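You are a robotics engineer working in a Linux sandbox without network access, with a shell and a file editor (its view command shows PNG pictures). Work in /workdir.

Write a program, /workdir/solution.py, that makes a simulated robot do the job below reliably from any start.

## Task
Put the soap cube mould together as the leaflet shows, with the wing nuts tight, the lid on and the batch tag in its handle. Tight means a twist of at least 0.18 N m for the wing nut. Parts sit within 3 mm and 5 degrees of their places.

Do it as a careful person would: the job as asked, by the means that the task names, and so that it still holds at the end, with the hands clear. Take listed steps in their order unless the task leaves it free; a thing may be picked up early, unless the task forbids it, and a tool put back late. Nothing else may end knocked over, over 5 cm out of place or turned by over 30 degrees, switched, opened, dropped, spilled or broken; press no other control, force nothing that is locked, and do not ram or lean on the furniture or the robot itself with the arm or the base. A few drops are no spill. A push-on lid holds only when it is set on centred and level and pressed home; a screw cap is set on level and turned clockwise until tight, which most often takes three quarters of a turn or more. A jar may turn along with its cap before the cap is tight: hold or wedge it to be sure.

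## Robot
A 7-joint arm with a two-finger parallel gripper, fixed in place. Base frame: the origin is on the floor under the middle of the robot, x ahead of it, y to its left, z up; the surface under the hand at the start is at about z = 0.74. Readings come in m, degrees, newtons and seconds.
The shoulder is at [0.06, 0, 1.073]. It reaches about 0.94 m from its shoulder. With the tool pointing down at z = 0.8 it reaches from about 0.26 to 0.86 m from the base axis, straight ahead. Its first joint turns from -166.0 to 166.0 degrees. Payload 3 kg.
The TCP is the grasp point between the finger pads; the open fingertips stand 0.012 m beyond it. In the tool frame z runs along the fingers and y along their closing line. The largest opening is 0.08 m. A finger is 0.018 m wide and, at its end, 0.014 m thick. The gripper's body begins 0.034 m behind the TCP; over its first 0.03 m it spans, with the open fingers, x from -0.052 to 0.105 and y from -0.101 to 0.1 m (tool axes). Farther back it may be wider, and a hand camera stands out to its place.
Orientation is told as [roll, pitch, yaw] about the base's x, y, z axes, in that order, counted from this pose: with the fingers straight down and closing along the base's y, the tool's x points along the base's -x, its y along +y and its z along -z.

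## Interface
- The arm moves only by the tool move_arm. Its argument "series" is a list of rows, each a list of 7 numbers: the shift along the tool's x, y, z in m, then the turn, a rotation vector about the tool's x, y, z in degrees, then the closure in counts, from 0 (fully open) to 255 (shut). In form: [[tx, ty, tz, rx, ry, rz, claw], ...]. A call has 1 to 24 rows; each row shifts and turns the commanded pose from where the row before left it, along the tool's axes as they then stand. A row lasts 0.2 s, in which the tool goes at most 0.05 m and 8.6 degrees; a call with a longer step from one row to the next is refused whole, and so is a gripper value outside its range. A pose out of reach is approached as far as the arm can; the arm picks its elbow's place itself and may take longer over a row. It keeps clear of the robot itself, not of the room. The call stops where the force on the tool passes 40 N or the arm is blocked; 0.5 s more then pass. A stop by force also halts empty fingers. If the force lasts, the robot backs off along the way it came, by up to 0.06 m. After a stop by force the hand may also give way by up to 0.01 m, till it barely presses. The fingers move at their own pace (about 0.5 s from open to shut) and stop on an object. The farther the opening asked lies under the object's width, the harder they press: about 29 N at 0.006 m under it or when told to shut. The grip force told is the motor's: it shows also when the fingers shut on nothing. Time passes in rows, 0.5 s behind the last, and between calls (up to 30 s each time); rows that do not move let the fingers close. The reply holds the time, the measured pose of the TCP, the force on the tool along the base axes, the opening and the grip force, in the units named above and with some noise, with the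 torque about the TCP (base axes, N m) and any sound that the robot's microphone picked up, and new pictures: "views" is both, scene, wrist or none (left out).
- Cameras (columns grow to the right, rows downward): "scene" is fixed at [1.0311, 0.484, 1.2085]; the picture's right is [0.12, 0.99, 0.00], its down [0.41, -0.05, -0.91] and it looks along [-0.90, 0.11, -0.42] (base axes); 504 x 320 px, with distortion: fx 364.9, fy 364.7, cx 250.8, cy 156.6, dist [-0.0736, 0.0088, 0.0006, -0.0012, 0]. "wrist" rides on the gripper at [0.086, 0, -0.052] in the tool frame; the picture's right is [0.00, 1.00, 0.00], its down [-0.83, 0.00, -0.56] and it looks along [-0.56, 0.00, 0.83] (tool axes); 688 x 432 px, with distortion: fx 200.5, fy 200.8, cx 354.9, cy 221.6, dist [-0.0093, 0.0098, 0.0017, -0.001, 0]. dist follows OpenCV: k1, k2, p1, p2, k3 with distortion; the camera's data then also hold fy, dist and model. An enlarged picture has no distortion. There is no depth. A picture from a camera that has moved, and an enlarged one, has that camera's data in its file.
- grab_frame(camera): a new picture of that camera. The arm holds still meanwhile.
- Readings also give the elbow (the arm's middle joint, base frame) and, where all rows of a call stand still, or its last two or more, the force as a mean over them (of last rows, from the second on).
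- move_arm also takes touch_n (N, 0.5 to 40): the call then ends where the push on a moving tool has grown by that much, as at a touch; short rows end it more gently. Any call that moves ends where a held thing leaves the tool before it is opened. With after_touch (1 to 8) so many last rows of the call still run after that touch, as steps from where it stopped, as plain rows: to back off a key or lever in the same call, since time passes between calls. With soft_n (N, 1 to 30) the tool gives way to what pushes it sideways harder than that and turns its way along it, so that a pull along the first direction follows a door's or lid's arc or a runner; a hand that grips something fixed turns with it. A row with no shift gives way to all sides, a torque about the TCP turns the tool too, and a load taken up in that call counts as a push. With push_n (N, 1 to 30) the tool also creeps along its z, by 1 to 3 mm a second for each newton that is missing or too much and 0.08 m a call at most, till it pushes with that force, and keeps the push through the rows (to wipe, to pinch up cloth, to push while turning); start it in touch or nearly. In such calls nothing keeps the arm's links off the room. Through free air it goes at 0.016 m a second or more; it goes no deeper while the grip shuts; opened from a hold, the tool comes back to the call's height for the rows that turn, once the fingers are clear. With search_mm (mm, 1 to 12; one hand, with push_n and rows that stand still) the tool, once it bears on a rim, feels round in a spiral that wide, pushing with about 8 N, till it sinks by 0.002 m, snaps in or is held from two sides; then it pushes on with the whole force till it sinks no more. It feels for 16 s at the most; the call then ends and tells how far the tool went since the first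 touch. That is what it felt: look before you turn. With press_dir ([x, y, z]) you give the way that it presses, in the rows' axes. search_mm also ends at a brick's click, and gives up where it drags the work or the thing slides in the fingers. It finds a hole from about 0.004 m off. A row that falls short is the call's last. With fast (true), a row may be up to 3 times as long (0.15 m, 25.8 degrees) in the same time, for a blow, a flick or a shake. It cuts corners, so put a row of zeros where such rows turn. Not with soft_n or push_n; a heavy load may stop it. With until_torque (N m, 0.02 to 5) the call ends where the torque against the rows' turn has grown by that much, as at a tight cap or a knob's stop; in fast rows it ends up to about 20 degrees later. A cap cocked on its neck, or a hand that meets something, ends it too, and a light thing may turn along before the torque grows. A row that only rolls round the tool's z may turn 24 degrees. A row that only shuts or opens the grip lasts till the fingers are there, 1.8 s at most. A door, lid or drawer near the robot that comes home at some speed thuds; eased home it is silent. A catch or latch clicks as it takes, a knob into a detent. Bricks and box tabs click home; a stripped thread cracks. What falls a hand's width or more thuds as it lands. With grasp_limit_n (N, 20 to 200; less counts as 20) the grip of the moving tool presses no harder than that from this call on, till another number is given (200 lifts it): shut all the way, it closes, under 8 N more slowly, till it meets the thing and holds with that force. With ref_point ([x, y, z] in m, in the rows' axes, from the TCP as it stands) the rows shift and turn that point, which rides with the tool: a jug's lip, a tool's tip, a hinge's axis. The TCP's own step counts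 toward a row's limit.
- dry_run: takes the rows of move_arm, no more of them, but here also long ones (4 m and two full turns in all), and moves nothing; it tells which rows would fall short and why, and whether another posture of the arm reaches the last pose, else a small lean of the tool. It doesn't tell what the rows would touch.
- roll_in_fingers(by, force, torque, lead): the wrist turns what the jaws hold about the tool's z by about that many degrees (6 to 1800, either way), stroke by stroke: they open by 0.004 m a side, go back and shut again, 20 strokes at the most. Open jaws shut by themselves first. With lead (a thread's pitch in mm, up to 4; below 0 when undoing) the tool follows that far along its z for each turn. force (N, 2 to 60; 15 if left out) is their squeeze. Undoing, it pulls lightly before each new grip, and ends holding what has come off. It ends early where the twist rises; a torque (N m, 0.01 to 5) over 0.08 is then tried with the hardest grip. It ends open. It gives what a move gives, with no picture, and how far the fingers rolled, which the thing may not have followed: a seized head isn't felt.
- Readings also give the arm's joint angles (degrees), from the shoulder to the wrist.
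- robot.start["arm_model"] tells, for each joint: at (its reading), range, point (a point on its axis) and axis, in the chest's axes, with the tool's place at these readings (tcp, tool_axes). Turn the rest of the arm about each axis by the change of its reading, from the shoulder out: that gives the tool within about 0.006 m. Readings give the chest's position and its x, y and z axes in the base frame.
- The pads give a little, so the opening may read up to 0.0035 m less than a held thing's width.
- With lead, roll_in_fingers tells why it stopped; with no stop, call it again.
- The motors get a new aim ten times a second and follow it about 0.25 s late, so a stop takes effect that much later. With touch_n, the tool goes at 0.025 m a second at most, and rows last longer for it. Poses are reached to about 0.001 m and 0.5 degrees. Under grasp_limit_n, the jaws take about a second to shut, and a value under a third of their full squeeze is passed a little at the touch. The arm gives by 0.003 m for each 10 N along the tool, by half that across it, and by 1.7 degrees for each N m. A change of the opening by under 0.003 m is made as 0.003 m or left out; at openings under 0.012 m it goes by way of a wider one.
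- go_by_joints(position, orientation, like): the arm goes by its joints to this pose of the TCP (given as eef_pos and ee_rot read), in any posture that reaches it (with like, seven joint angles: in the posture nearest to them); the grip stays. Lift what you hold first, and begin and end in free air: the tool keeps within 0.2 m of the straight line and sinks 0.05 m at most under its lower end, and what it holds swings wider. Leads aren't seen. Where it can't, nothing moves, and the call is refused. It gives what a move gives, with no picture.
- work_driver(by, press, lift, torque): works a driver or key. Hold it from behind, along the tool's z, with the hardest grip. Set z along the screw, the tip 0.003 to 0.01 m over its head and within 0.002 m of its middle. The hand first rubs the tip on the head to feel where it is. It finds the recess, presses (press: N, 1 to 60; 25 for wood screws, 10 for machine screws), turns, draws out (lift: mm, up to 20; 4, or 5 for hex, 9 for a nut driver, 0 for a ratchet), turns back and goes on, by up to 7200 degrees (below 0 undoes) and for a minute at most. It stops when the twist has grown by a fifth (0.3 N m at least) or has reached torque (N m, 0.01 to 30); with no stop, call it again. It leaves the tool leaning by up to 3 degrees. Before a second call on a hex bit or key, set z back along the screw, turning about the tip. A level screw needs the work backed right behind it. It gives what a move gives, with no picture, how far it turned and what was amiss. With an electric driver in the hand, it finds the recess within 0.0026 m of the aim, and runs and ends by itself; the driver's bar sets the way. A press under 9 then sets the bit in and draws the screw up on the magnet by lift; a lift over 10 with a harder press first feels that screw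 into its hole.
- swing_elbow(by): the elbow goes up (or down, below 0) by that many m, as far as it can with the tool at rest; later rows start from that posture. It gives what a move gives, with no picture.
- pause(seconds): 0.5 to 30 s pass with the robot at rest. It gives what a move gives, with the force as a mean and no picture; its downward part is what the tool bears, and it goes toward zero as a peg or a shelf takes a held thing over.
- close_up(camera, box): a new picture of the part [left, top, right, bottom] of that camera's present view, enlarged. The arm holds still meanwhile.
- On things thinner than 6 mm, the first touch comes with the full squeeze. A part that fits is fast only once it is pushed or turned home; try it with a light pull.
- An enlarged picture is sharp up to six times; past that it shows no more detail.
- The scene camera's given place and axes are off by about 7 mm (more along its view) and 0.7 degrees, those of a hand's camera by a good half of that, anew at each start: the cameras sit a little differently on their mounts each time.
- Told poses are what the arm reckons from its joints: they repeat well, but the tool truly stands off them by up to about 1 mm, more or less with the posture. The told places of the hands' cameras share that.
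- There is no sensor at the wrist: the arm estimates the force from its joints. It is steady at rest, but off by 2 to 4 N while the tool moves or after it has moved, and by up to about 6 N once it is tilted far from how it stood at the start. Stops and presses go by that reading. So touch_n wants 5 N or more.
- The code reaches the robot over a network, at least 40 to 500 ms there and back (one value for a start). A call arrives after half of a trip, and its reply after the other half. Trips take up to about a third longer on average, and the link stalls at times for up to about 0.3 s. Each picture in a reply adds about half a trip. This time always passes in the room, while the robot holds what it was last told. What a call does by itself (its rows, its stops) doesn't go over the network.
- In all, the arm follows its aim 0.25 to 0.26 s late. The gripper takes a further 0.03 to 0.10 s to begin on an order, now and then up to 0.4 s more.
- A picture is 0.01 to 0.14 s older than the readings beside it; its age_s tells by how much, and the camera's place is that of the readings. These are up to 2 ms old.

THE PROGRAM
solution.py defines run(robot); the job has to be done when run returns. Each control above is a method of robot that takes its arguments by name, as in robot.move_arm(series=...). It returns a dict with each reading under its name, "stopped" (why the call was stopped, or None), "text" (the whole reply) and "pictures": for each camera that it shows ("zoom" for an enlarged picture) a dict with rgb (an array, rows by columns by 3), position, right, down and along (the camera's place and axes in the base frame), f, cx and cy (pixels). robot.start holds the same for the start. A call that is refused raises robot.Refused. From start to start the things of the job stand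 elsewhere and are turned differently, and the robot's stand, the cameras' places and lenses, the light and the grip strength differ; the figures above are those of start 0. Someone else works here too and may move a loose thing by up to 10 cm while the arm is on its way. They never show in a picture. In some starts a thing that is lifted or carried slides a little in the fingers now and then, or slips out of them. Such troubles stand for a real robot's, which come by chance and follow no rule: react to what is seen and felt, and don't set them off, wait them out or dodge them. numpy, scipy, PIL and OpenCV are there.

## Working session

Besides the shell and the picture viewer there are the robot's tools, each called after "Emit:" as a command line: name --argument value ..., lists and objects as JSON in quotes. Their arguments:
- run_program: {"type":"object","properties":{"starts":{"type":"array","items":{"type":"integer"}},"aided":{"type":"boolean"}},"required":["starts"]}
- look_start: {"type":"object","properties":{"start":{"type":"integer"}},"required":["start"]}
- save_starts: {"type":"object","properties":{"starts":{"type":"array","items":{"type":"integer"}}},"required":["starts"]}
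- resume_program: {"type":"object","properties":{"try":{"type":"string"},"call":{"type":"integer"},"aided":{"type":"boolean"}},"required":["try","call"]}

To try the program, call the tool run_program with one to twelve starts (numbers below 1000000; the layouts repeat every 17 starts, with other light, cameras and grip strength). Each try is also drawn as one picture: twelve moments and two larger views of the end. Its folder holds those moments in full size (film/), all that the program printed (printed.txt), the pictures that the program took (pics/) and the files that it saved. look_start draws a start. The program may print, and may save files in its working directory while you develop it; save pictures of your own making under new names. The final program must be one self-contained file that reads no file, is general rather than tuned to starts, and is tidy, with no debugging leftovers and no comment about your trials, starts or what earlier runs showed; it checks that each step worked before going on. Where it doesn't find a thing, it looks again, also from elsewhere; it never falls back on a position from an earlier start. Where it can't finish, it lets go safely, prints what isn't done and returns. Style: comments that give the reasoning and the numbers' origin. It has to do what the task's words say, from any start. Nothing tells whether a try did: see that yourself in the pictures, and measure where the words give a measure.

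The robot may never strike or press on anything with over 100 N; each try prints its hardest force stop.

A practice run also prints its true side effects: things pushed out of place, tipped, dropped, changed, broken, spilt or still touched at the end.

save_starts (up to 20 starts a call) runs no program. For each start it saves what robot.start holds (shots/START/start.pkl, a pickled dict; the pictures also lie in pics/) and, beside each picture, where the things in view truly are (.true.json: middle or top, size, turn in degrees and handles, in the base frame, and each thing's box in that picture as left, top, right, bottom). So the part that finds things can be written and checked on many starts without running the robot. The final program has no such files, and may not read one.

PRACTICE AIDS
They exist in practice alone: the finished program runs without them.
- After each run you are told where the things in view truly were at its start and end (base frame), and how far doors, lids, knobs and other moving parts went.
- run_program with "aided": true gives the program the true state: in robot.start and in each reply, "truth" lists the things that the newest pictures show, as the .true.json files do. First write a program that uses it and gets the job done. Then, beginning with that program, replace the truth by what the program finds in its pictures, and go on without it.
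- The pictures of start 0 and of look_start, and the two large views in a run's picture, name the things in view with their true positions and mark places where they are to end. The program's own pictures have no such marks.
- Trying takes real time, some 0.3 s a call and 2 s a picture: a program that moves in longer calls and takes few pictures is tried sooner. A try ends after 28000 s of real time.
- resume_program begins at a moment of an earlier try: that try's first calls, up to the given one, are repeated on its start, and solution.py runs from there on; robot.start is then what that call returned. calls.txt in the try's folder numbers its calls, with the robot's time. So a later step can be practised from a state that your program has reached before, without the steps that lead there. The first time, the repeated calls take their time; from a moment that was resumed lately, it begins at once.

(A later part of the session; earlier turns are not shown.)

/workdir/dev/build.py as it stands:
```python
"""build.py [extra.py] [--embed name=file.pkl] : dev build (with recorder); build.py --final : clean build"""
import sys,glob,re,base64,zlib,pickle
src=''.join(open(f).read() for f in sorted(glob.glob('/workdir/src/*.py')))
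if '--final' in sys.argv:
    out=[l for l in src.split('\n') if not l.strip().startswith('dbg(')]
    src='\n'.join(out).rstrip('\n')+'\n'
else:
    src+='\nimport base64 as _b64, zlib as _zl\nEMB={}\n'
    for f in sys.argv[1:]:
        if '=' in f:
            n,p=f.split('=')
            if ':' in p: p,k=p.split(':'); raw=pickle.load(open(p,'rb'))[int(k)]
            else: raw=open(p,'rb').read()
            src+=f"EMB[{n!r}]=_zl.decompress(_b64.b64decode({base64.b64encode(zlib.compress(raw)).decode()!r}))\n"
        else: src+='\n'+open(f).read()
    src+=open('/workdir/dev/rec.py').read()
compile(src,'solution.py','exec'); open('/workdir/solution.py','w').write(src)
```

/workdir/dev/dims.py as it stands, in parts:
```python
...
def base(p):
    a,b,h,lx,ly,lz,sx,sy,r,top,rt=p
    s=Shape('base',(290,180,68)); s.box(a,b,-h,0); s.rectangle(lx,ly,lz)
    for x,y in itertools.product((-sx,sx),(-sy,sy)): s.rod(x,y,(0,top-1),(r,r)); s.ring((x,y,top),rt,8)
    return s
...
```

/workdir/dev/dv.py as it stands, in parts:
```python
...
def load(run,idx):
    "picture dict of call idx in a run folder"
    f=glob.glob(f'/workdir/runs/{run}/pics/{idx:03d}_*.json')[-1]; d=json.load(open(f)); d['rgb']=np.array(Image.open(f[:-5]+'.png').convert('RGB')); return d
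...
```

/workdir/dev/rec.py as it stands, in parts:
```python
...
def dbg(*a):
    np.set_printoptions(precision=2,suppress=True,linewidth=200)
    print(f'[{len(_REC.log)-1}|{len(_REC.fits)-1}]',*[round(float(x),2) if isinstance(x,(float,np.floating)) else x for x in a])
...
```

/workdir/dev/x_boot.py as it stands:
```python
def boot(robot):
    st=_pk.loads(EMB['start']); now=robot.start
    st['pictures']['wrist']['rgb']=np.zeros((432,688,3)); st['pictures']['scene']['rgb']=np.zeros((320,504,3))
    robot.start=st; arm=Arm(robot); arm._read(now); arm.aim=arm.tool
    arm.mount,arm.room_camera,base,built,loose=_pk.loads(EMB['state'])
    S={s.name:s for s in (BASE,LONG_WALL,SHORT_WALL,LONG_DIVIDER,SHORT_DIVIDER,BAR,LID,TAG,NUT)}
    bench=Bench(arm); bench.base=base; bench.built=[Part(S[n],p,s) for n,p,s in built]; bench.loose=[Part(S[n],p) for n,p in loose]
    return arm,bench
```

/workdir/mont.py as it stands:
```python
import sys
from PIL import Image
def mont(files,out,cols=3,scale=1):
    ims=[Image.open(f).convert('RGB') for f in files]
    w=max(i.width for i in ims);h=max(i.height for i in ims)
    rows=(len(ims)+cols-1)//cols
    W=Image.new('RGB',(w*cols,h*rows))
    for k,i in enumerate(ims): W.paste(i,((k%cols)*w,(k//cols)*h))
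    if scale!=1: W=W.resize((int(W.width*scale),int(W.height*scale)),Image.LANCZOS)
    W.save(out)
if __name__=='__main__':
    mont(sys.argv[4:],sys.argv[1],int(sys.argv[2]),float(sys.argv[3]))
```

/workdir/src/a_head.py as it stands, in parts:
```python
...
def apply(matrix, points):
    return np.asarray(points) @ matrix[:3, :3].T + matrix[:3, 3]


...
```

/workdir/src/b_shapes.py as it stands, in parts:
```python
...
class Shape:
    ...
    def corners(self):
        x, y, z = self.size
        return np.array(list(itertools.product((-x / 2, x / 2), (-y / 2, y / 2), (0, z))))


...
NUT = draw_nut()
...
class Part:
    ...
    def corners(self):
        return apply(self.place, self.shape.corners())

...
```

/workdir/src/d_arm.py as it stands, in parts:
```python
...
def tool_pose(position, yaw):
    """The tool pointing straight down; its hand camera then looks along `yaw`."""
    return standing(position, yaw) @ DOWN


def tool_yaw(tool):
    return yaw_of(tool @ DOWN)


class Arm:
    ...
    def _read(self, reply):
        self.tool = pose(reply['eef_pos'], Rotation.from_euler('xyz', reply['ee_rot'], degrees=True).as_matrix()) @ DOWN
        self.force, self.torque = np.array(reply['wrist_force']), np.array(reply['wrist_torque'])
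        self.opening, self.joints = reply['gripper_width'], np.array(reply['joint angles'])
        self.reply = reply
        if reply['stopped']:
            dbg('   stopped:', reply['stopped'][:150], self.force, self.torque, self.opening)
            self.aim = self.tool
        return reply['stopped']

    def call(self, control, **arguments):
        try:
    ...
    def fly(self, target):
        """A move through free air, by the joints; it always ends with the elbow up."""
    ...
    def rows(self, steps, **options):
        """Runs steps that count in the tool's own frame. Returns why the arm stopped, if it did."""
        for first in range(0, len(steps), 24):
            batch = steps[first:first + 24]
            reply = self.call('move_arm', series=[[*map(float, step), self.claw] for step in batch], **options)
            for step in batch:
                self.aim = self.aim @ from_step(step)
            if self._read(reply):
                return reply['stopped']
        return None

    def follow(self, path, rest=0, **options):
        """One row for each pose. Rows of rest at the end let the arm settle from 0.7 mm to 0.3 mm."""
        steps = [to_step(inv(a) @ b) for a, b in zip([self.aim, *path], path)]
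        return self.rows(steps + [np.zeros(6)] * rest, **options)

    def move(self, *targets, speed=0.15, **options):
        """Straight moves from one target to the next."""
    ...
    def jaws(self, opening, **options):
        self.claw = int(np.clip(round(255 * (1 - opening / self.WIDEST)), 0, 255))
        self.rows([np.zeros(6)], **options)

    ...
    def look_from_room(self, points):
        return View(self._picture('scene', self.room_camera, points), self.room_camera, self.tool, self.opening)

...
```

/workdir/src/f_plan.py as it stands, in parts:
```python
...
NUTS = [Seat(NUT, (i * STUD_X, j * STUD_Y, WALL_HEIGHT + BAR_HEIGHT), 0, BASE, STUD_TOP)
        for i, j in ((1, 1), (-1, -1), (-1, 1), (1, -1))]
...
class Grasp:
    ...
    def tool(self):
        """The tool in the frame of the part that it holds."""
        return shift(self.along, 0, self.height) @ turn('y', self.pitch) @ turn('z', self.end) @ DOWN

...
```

View /workdir/m1.png

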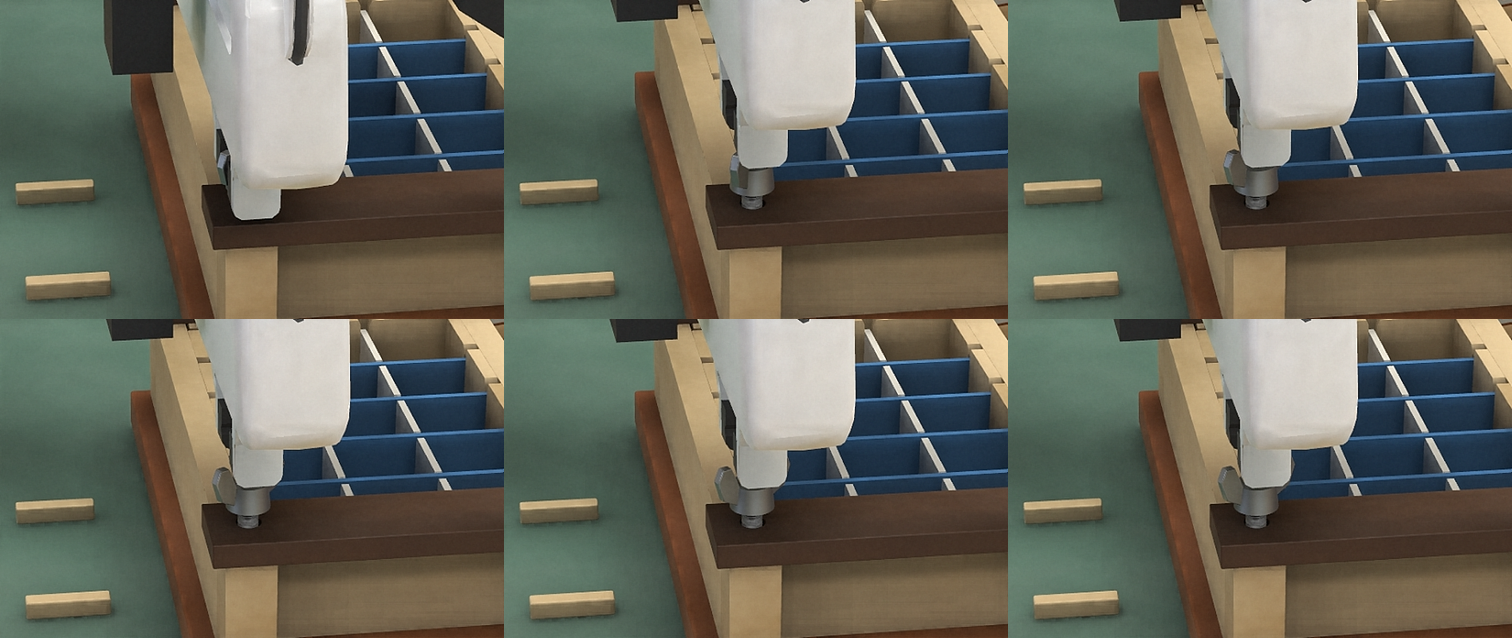

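```bash
cd /workdir; cat > dev/log.py <<'E'
"""log.py run a b : calls a..b of a run"""
import pickle,sys,glob,numpy as np
np.set_printoptions(precision=1,suppress=True,linewidth=200)
L=pickle.load(open(sorted(glob.glob(f'/workdir/runs/{sys.argv[1]}*'))[0]+'/rec.pkl','rb'))
for i in range(int(sys.argv[2]),min(len(L),int(sys.argv[3])+1)):
    n,k,r=L[i]; s=''
    if 'series' in k: a=np.array(k['series']); s=f"{len(a)} rows sum {a[:,:3].sum(0)*1e3} {a[:,3:6].sum(0)} claw {a[-1,6]:.0f}"
    o={a:b for a,b in k.items() if a not in('series','like','position','orientation','box')}
    if 'eef_pos' in r: print(i,n,s,o,'->',r['t'],np.array(r['eef_pos'])*1e3,r['ee_rot'],'F',r['wrist_force'],r['wrist_torque'],'w',round(r['gripper_width']*1e3,1),'j7',r['joint angles'][6],[l[:130] for l in r['text'].split('\n')[1:] if not l.startswith(('eef','ee_','wrist_','grip','joint','elbow','chest','stops so'))] or '')
    else: print(i,n,o,r.get('refused',''))
E
python3 dev/log.py 017 0 9
```

```text
0 start  {} -> 474.6 [290.5 598.4 858. ] [-0.2, -0.5, -89.1] F [0.0, -1.0, -1.1] [0.19, -0.01, 0.08] w 41.5 j7 118.9 ['mean force: [0.01, -1.17, -1.1]']
1 move_arm 2 rows sum [  0.    0.  -13.9] [0. 0. 0.] claw 121 {} -> 475.4 [290.7 599.  866.9] [-0.2, -0.5, -89.2] F [2.2, -1.1, -0.8] [0.18, 0.19, 0.03] w 41.5 j7 119.0 ["out of reach, approached as far as the arm can: row 1 (row 1: the arm would meet the robot's body; short by 0.004 m and 0.0 degree"]
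2 move_arm 1 rows sum [0. 0. 0.] [0. 0. 0.] claw 193 {} -> 476.4 [290.5 599.2 867.7] [0.3, -0.6, -89.1] F [1.6, -0.5, 3.5] [0.18, 0.19, 0.06] w 19.7 j7 119.1 ['mean force: [1.89, -0.74, 2.18]']
3 move_arm 13 rows sum [0. 0. 0.] [   0.    0. -270.] claw 193 {} -> 479.5 [291.3 599.3 867. ] [0.3, 0.1, -179.0] F [1.2, 0.1, -0.2] [0.05, 0.17, 0.16] w 19.7 j7 -148.7 
4 move_arm 3 rows sum [ 0.  0. 20.] [0. 0. 0.] claw 193 {} -> 480.7 [290.8 598.9 847. ] [0.2, 0.1, -178.9] F [1.7, 0.4, -1.6] [-0.08, 0.17, 0.16] w 19.7 j7 -149.0 
5 move_arm 12 rows sum [0. 0. 0.] [  0.   0. 270.] claw 193 {'until_torque': 0.3} -> 483.7 [291.2 599.1 847.2] [0.1, -0.4, -89.2] F [-0.6, 0.6, -1.9] [-0.09, -0.03, 0.13] w 20.1 j7 119.1 
6 close_up {'camera': 'scene'} 
7 move_arm 13 rows sum [  0.   0. -20.] [   0.    0. -210.] claw 193 {} -> 487.0 [290.7 599.7 868. ] [-0.1, 0.2, 121.4] F [-0.8, 1.8, 3.0] [-0.2, -0.13, 0.16] w 20.1 j7 -90.4 
8 move_arm 3 rows sum [ 0.  0. 20.] [0. 0. 0.] claw 193 {} -> 488.3 [290.9 600.1 867.8] [-0.4, 0.1, 121.4] F [-1.3, -1.0, 6.2] [-0.11, 0.04, 0.07] w 20.1 j7 -90.3 ['stopped in row 3: the force on the tool passed its limit at 43 N (the readings are from after the stop); the commanded pose is now']
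9 move_arm 9 rows sum [0. 0. 0.] [  0.   0. 210.] claw 193 {'until_torque': 0.3} -> 491.1 [290.9 599.7 867.9] [0.5, 0.2, -89.1] F [0.7, -0.4, -0.4] [0.17, 0.09, 0.02] w 19.4 j7 118.9 
```

```bash
cd /workdir; python3 - <<'E'
s=open('src/d_arm.py').read()
s=s.replace("""        self.reply = reply
        if reply['stopped']:
            dbg('   stopped:', reply['stopped'][:150], self.force, self.torque, self.opening)
            self.aim = self.tool
        return reply['stopped']
""","""        self.reply = reply
        stopped = reply['stopped'] or ('a row fell short' if 'out of reach' in reply['text'] else None)
        if stopped:
            dbg('   stopped:', stopped[:70], self.force, self.torque, self.opening * 1e3)
            self.aim = self.tool
        return stopped
""")
s=s.replace("""            if self._read(reply):
                return reply['stopped']
        return None
""","""            stopped = self._read(reply)
            if stopped:
                return stopped
        return None
""")
open('src/d_arm.py','w').write(s)
E
cat >> dev/x_boot.py <<'E'
def rep(arm,tag): dbg(tag,arm.tool[:3,3]*1e3,round(tool_yaw(arm.tool),1),'j7',arm.joints[6],arm.force,arm.torque,arm.opening*1e3,arm.reply['t'],[l[:150] for l in arm.reply['text'].split('\n')[1:] if not l.startswith(('eef','ee_','wrist_','grip','joint','elbow','chest','stops so','mean'))] or '')
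E
cat > dev/x_t.py <<'E'
def run(robot):
    arm,bench=boot(robot); arm.claw=121
    seat=bench.base@NUTS[3].place; pts=apply(seat,2*NUT.corners()); c=np.array([.2908,.5997,seat[2,3]])
    T=lambda h,y:tool_pose(c+(0,0,h),y)
    arm.rows([np.array([0,0,0,0,0,-20.])]*2+[np.zeros(6)]); arm.move(T(.046,-49)); arm.jaws(.0195)
    arm.fly(T(.046,181))
    for k in range(9):
        arm.move(T(.0223,181),speed=.025,touch_n=8); rep(arm,'down')
        st=arm.follow([T(.0223,y) for y in np.linspace(181,-29,10)[1:]],until_torque=.3); rep(arm,'turned')
        if st: break
        arm.follow([T(.0223,-24),T(.046,-24)]+[T(.046,y) for y in np.linspace(-24,181,10)[1:]],rest=1)
        if k%2==0: arm.look_from_room(pts)
    arm.rows([np.zeros(6)]*3); rep(arm,'rest'); arm.look_from_room(pts)
E
python3 dev/build.py start=dev/s011.pkl state=runs/011_start0/state.pkl dev/x_boot.py dev/x_t.py
```

```text
(no output)
```

Emit:
resume_program --try "016_start0" --call 340

```text
start 0: the program ran to its end; ended at 547 s after 38 calls; force stops 0; side effects: none; picture: runs/018_start0/film.png
truly, at the start (base frame, m): cube mould base middle [0.165, 0.67, 0.793], turned 0.0 degrees; long mould wall middle [-0.115, 0.565, 0.774], turned 0.0 degrees; short mould wall middle [0.52, 0.605, 0.774], turned -90.0 degrees; long divider middle [0.46, 0.75, 0.771], turned 0.0 degrees; clamp bar middle [0.165, 0.535, 0.762], turned 90.0 degrees; long mould wall middle [-0.115, 0.51, 0.774], turned 180.0 degrees; short mould wall middle [0.565, 0.605, 0.774], turned 90.0 degrees; long divider middle [0.46, 0.708, 0.771], turned 0.0 degrees; clamp bar middle [0.165, 0.473, 0.762], turned 90.0 degrees; short divider middle [0.35, 0.605, 0.771], turned 90.0 degrees; short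 divider middle [0.391, 0.605, 0.771], turned 90.0 degrees; short divider middle [0.432, 0.605, 0.771], turned 90.0 degrees; short divider middle [0.473, 0.605, 0.771], turned 90.0 degrees; mould lid middle [-0.167, 0.719, 0.767], turned 18.0 degrees; batch tag middle [0.535, 0.49, 0.774], turned 0.0 degrees; wing nut middle [0.452, 0.469, 0.758], turned 166.0 degrees
truly, at the end (base frame, m): cube mould base middle [0.117, 0.682, 0.793], turned -3.0 degrees; long mould wall middle [0.121, 0.752, 0.794], turned -3.0 degrees; short mould wall middle [0.223, 0.677, 0.794], turned -93.0 degrees; long divider middle [0.115, 0.661, 0.791], turned -3.0 degrees; clamp bar middle [0.241, 0.676, 0.824], turned -3.0 degrees; long mould wall middle [0.113, 0.612, 0.794], turned 177.0 degrees; short mould wall middle [0.011, 0.687, 0.794], turned 87.0 degrees; long divider middle [0.117, 0.702, 0.791], turned -3.0 degrees; clamp bar middle [-0.008, 0.689, 0.824], turned -3.0 degrees; short divider middle [0.056, 0.684, 0.791], turned -93.0 degrees; short divider middle [0.097, 0.682, 0.791], turned -93.0 degrees; short divider middle [0.137, 0.68, 0.791], turned 87.0 degrees; short divider middle [0.178, 0.678, 0.791], turned 87.0 degrees; batch tag middle [0.535, 0.49, 0.774], turned 0.0 degrees; wing nut middle [0.237, 0.606, 0.845], turned 167.0 degrees; wing nut middle [0.371, 0.48, 0.758], turned -93.0 degrees
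[5|-1] down [290.7 599.8 851.4] -179.1 j7 -110.1 [ 0.9 -1.4 -0.6] [0.19 0.06 0.18] 19.7 484.3 
[6|-1] turned [290.7 600.1 851.9] -29.3 j7 79.5 [-0.9  0.8 -1.6] [-0.11 -0.06  0.14] 19.7 486.7 
[9|-1] down [291.6 600.2 852. ] -178.8 j7 -111.3 [2.  0.1 1.1] [0.11 0.2  0.11] 19.7 491.4 
[10|-1] turned [290.9 600.3 852.5] -29.2 j7 78.4 [-0.2 -1.1 -2.8] [ 0.17 -0.02  0.06] 19.7 493.7 
[12|-1] down [290.8 599.9 852.3] -178.9 j7 -112.3 [ 2.1 -2.  -1.6] [0.33 0.21 0.19] 19.7 498.4 
[13|-1] turned [291.  599.9 852.6] -29.2 j7 77.7 [-0.2  0.3 -0.4] [-0.09 -0.01  0.11] 19.7 500.8 
[16|-1] down [290.7 600.2 852.1] -178.8 j7 -113.6 [0.8 0.9 0.5] [0.04 0.05 0.14] 19.7 505.5 
[17|-1] turned [291.2 599.6 852.4] -29.4 j7 76.4 [ 0.1 -0.3  0.4] [ 0.26  0.05 -0.03] 19.7 507.9 
[19|-1] down [290.7 600.  852.7] -178.8 j7 -114.5 [0.1 0.2 0.3] [0.03 0.08 0.17] 19.7 512.5 
[20|-1] turned [290.9 599.8 852.3] -28.8 j7 74.7 [ 0.  -2.2  1.3] [ 0.28 -0.04  0.09] 19.7 515.0 
[23|-1] down [290.9 600.5 852.4] -178.8 j7 -115.3 [1.2 0.2 0.2] [-0.04  0.14  0.23] 19.7 519.6 
[24|-1] turned [290.9 600.1 852.5] -28.6 j7 73.5 [ 1.3  1.5 -0.5] [-0.1   0.16  0.07] 19.7 522.2 
[26|-1] down [291.  599.9 852.8] -178.8 j7 -116.9 [-0.2 -1.1 -1.3] [0.32 0.04 0.24] 19.7 526.7 
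[27|-1] turned [291.1 600.2 852.7] -29.3 j7 73.5 [-0.6  0.6 -1.9] [ 0.   -0.03  0.  ] 19.7 529.1 
[30|-1] down [291.3 599.9 853.4] -178.9 j7 -117.8 [ 1.  -0.6  0.8] [0.06 0.04 0.2 ] 19.7 533.8 
[31|-1] turned [290.8 599.6 853.2] -29.2 j7 72.6 [-0.3  0.8 -1.2] [-0.01  0.06  0.11] 19.7 536.1 
[33|-1] down [290.5 600.1 853.7] -178.6 j7 -118.3 [ 1.7 -2.6  0.5] [0.33 0.09 0.18] 19.7 540.7 
[34|-1] turned [290.7 599.5 853.4] -29.2 j7 71.9 [-1.6 -0.8 -1.3] [ 0.21 -0.23  0.1 ] 19.7 543.0 
[37|-1] rest [291.2 600.  876.8] -178.5 j7 -119.3 [ 0.3 -0.7 -0.3] [0.04 0.   0.03] 19.7 547.3 
real s 46 cpu 1
```

```bash
cd /workdir; python3 dev/log.py 018 0 6; python3 mont.py m1.png 3 1 $(ls runs/018_start0/pics/*zoom.png | head -3) $(ls runs/018_start0/film/*.png | tail -3); ls runs/018_start0/film
```

```text
0 start  {} -> 474.6 [290.5 598.4 858. ] [-0.2, -0.5, -89.1] F [0.0, -1.0, -1.1] [0.19, -0.01, 0.08] w 41.5 j7 118.9 ['mean force: [0.01, -1.17, -1.1]']
1 move_arm 3 rows sum [0. 0. 0.] [  0.   0. -40.] claw 121 {} -> 475.8 [291.6 599.3 857.3] [-0.3, -0.5, -49.0] F [2.4, -0.7, -2.7] [0.15, 0.3, 0.04] w 41.5 j7 79.2 
2 move_arm 1 rows sum [  0.7   0.9 -17.7] [-0.5  0.3 -0.1] claw 121 {} -> 476.5 [291.6 600.1 874.8] [0.1, -0.1, -48.9] F [-0.5, -1.9, -2.6] [0.31, 0.06, 0.01] w 41.5 j7 79.1 
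3 move_arm 1 rows sum [0. 0. 0.] [0. 0. 0.] claw 193 {} -> 477.5 [291.4 600.3 874.8] [0.1, -0.1, -48.9] F [-0.2, -1.4, -2.2] [0.27, 0.11, 0.02] w 19.7 j7 79.2 ['mean force: [-0.19, -1.34, -2.14]']
4 go_by_joints  {} -> 482.7 [290.5 599.8 875.7] [0.2, 0.2, -179.0] F [-0.4, -1.9, -0.9] [0.2, 0.03, 0.12] w 19.7 j7 -110.1 
5 move_arm 5 rows sum [ 0.2  0.1 23.8] [ 0.2 -0.2 -0. ] claw 193 {'touch_n': 8} -> 484.3 [290.7 599.8 851.4] [-0.1, -0.1, -179.1] F [0.9, -1.4, -0.6] [0.19, 0.06, 0.18] w 19.7 j7 -110.1 
6 move_arm 9 rows sum [-0. -0.  0.] [  0.  -0. 210.] claw 193 {'until_torque': 0.3} -> 486.7 [290.7 600.1 851.9] [0.2, 0.4, -29.3] F [-0.9, 0.8, -1.6] [-0.11, -0.06, 0.14] w 19.7 j7 79.5 
00_473s.png
01_473s.png
02_498s.png
03_498s.png
04_498s.png
05_498s.png
06_525s.png
07_525s.png
08_525s.png
09_525s.png
10_547s.png
11_547s.png
```

View /workdir/m1.png

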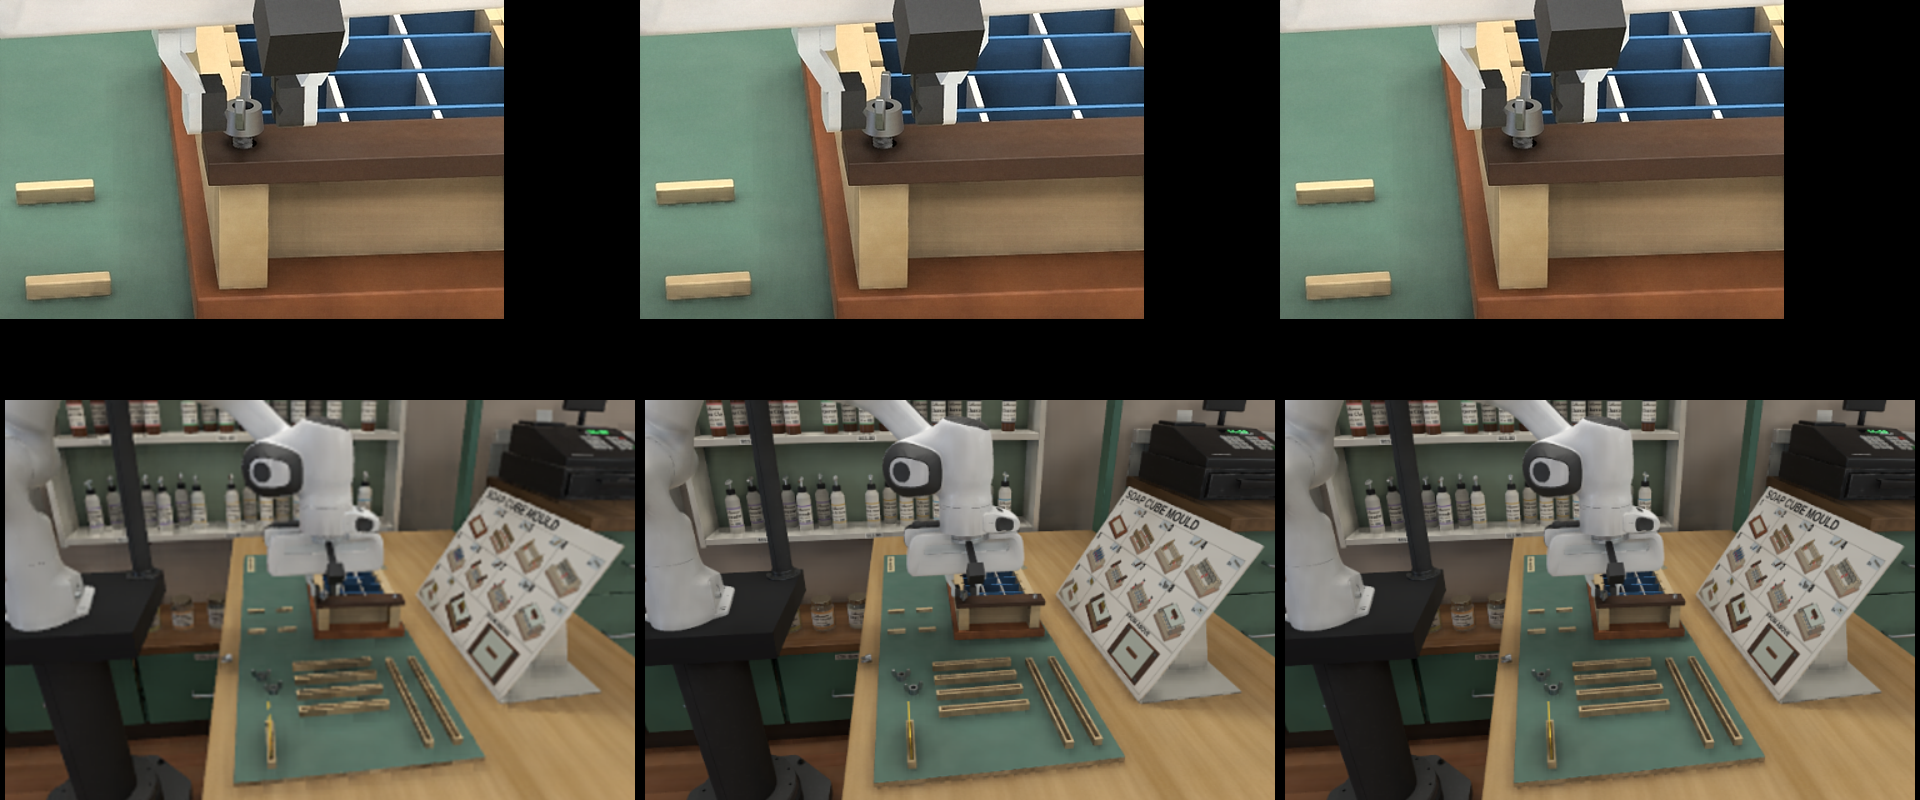

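```bash
cd /workdir
sed -i 's/    arm.fly(T(.046,181))/    arm.follow([T(.046,y) for y in np.linspace(-49,181,11)[1:]],rest=1)/; s/for k in range(9):/for k in range(16):/; s/if k%2==0: arm.look/if k%4==0: arm.look/' dev/x_t.py; python3 dev/build.py start=dev/s011.pkl state=runs/011_start0/state.pkl dev/x_boot.py dev/x_t.py
```

```text
(no output)
```

Emit:
resume_program --try "016_start0" --call 340

```text
start 0: the program ran to its end; ended at 564 s after 44 calls; force stops 0; side effects: none; picture: runs/019_start0/film.png
truly, at the start (base frame, m): cube mould base middle [0.165, 0.67, 0.793], turned 0.0 degrees; long mould wall middle [-0.115, 0.565, 0.774], turned 0.0 degrees; short mould wall middle [0.52, 0.605, 0.774], turned -90.0 degrees; long divider middle [0.46, 0.75, 0.771], turned 0.0 degrees; clamp bar middle [0.165, 0.535, 0.762], turned 90.0 degrees; long mould wall middle [-0.115, 0.51, 0.774], turned 180.0 degrees; short mould wall middle [0.565, 0.605, 0.774], turned 90.0 degrees; long divider middle [0.46, 0.708, 0.771], turned 0.0 degrees; clamp bar middle [0.165, 0.473, 0.762], turned 90.0 degrees; short divider middle [0.35, 0.605, 0.771], turned 90.0 degrees; short divider middle [0.391, 0.605, 0.771], turned 90.0 degrees; short divider middle [0.432, 0.605, 0.771], turned 90.0 degrees; short divider middle [0.473, 0.605, 0.771], turned 90.0 degrees; mould lid middle [-0.167, 0.719, 0.767], turned 18.0 degrees; batch tag middle [0.535, 0.49, 0.774], turned 0.0 degrees; wing nut middle [0.452, 0.469, 0.758], turned 166.0 degrees
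truly, at the end (base frame, m): cube mould base middle [0.166, 0.67, 0.793], turned 0.0 degrees; long mould wall middle [0.166, 0.74, 0.794], turned 0.0 degrees; short mould wall middle [0.272, 0.671, 0.794], turned -90.0 degrees; long divider middle [0.166, 0.649, 0.791], turned 0.0 degrees; clamp bar middle [0.291, 0.671, 0.824], turned 0.0 degrees; long mould wall middle [0.166, 0.6, 0.794], turned -180.0 degrees; short mould wall middle [0.06, 0.67, 0.794], turned 90.0 degrees; long divider middle [0.166, 0.69, 0.791], turned 0.0 degrees; clamp bar middle [0.042, 0.669, 0.824], turned 0.0 degrees; short divider middle [0.106, 0.669, 0.791], turned -90.0 degrees; short divider middle [0.146, 0.669, 0.791], turned -90.0 degrees; short divider middle [0.186, 0.67, 0.791], turned 90.0 degrees; short divider middle [0.227, 0.67, 0.791], turned 90.0 degrees; mould lid middle [-0.167, 0.719, 0.767], turned 18.0 degrees; batch tag middle [0.535, 0.49, 0.774], turned 0.0 degrees; wing nut middle [0.291, 0.601, 0.838], turned 86.0 degrees
. ] [ 0.22 -0.05  0.07] 19.7 485.2 
[9|-1] down [291.5 600.5 851.4] -178.7 j7 -148.5 [-0.6  0.4  1. ] [ 0.03 -0.07  0.13] 19.7 489.9 
[10|-1] turned [291.1 600.3 851.7] -28.7 j7 58.8 [-1.1  0.5 -1.5] [ 0.08 -0.16  0.07] 19.0 492.8 
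[12|-1] down [291.4 600.7 851.9] -178.7 j7 -147.9 [0.6 0.6 1.2] [0.05 0.05 0.16] 19.0 497.3 
[13|-1] turned [291.8 600.3 852.3] -29.2 j7 59.6 [ 0.3 -1.6  0.7] [0.25 0.06 0.1 ] 19.0 499.7 
[15|-1] down [292.  600.8 851.9] -178.8 j7 -147.4 [-0.4 -0.1  0.3] [ 0.13 -0.08  0.14] 19.0 504.3 
[16|-1] turned [291.8 600.5 852.4] -29.1 j7 59.6 [ 1.8 -1.6  0.2] [0.09 0.16 0.13] 19.0 506.6 
[18|-1] down [292.  600.9 852.5] -178.8 j7 -147.0 [-0.2  0.  -0.6] [0.03 0.04 0.09] 19.0 511.2 
[19|-1] turned [291.9 600.6 852.8] -28.9 j7 59.6 [ 0.8 -1.4 -1.1] [0.07 0.09 0.2 ] 19.0 514.0 
[22|-1] down [291.5 600.9 852.6] -178.6 j7 -146.5 [ 2.5  0.2 -1.4] [0.04 0.25 0.21] 19.0 518.6 
[23|-1] turned [291.7 600.6 852.4] -28.7 j7 59.5 [-0.9 -1.4  0.1] [ 0.15 -0.08  0.24] 19.0 521.0 
[25|-1] down [291.5 600.5 852.4] -178.6 j7 -146.2 [-1.   0.7 -1.3] [-0.04 -0.15  0.16] 19.0 525.5 
[26|-1] turned [291.5 600.6 852.7] -29.1 j7 60.0 [-0.6 -1.7 -1.7] [ 0.14 -0.04  0.18] 19.0 527.9 
[28|-1] down [292.  600.6 853.3] -178.5 j7 -145.7 [ 1.5 -2.1  1.9] [0.26 0.22 0.15] 19.0 532.5 
[29|-1] turned [291.7 600.5 853.4] -28.8 j7 59.7 [-0.2 -0.8  0.1] [0.06 0.01 0.15] 19.0 534.9 
[31|-1] down [291.  600.5 853.2] -178.4 j7 -145.2 [ 0.1 -1.7  0.9] [0.25 0.07 0.15] 19.0 539.4 
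[32|-1] turned [291.7 600.3 853.4] -28.7 j7 59.7 [-1.5 -1.9  0.1] [ 0.26 -0.16  0.06] 19.0 541.8 
[35|-1] down [292.  600.7 853.5] -178.3 j7 -144.8 [ 0.9 -2.  -0.4] [0.17 0.12 0.11] 19.0 546.5 
[36|-1] turned [291.9 600.6 853.7] -28.9 j7 60.0 [-1.3 -1.3 -0.2] [-0.02 -0.03  0.17] 19.4 548.9 
[38|-1] down [291.9 600.5 853.1] -178.6 j7 -144.0 [ 1.3  0.1 -2.4] [0.02 0.08 0.27] 19.0 553.4 
[39|-1] turned [291.8 600.7 853.9] -28.5 j7 59.8 [ 1.6 -1.9 -0.5] [0.07 0.12 0.05] 19.0 555.8 
[41|-1] down [291.6 600.9 853.5] -178.2 j7 -143.9 [-0.1  0.2  0.4] [0.19 0.01 0.17] 19.0 560.3 
[42|-1]    stopped: stopped in row 7: the torque grew by the amount asked; the commanded p [-0.2 -0.5 -0.8] [0.09 0.   0.27] 20.1
[42|-1] turned [290.6 601.3 853.6] 60.2 j7 -27.2 [-0.2 -0.5 -0.8] [0.09 0.   0.27] 20.1 562.2 ['stopped in row 7: the torque grew by the amount asked; the commanded pose is now the measured one']
[43|-1] rest [291.1 600.9 853.6] 59.7 j7 -26.7 [-0.6 -1.5 -0.5] [ 0.18 -0.05  0.27] 19.0 563.4 
real s 91 cpu 1
```

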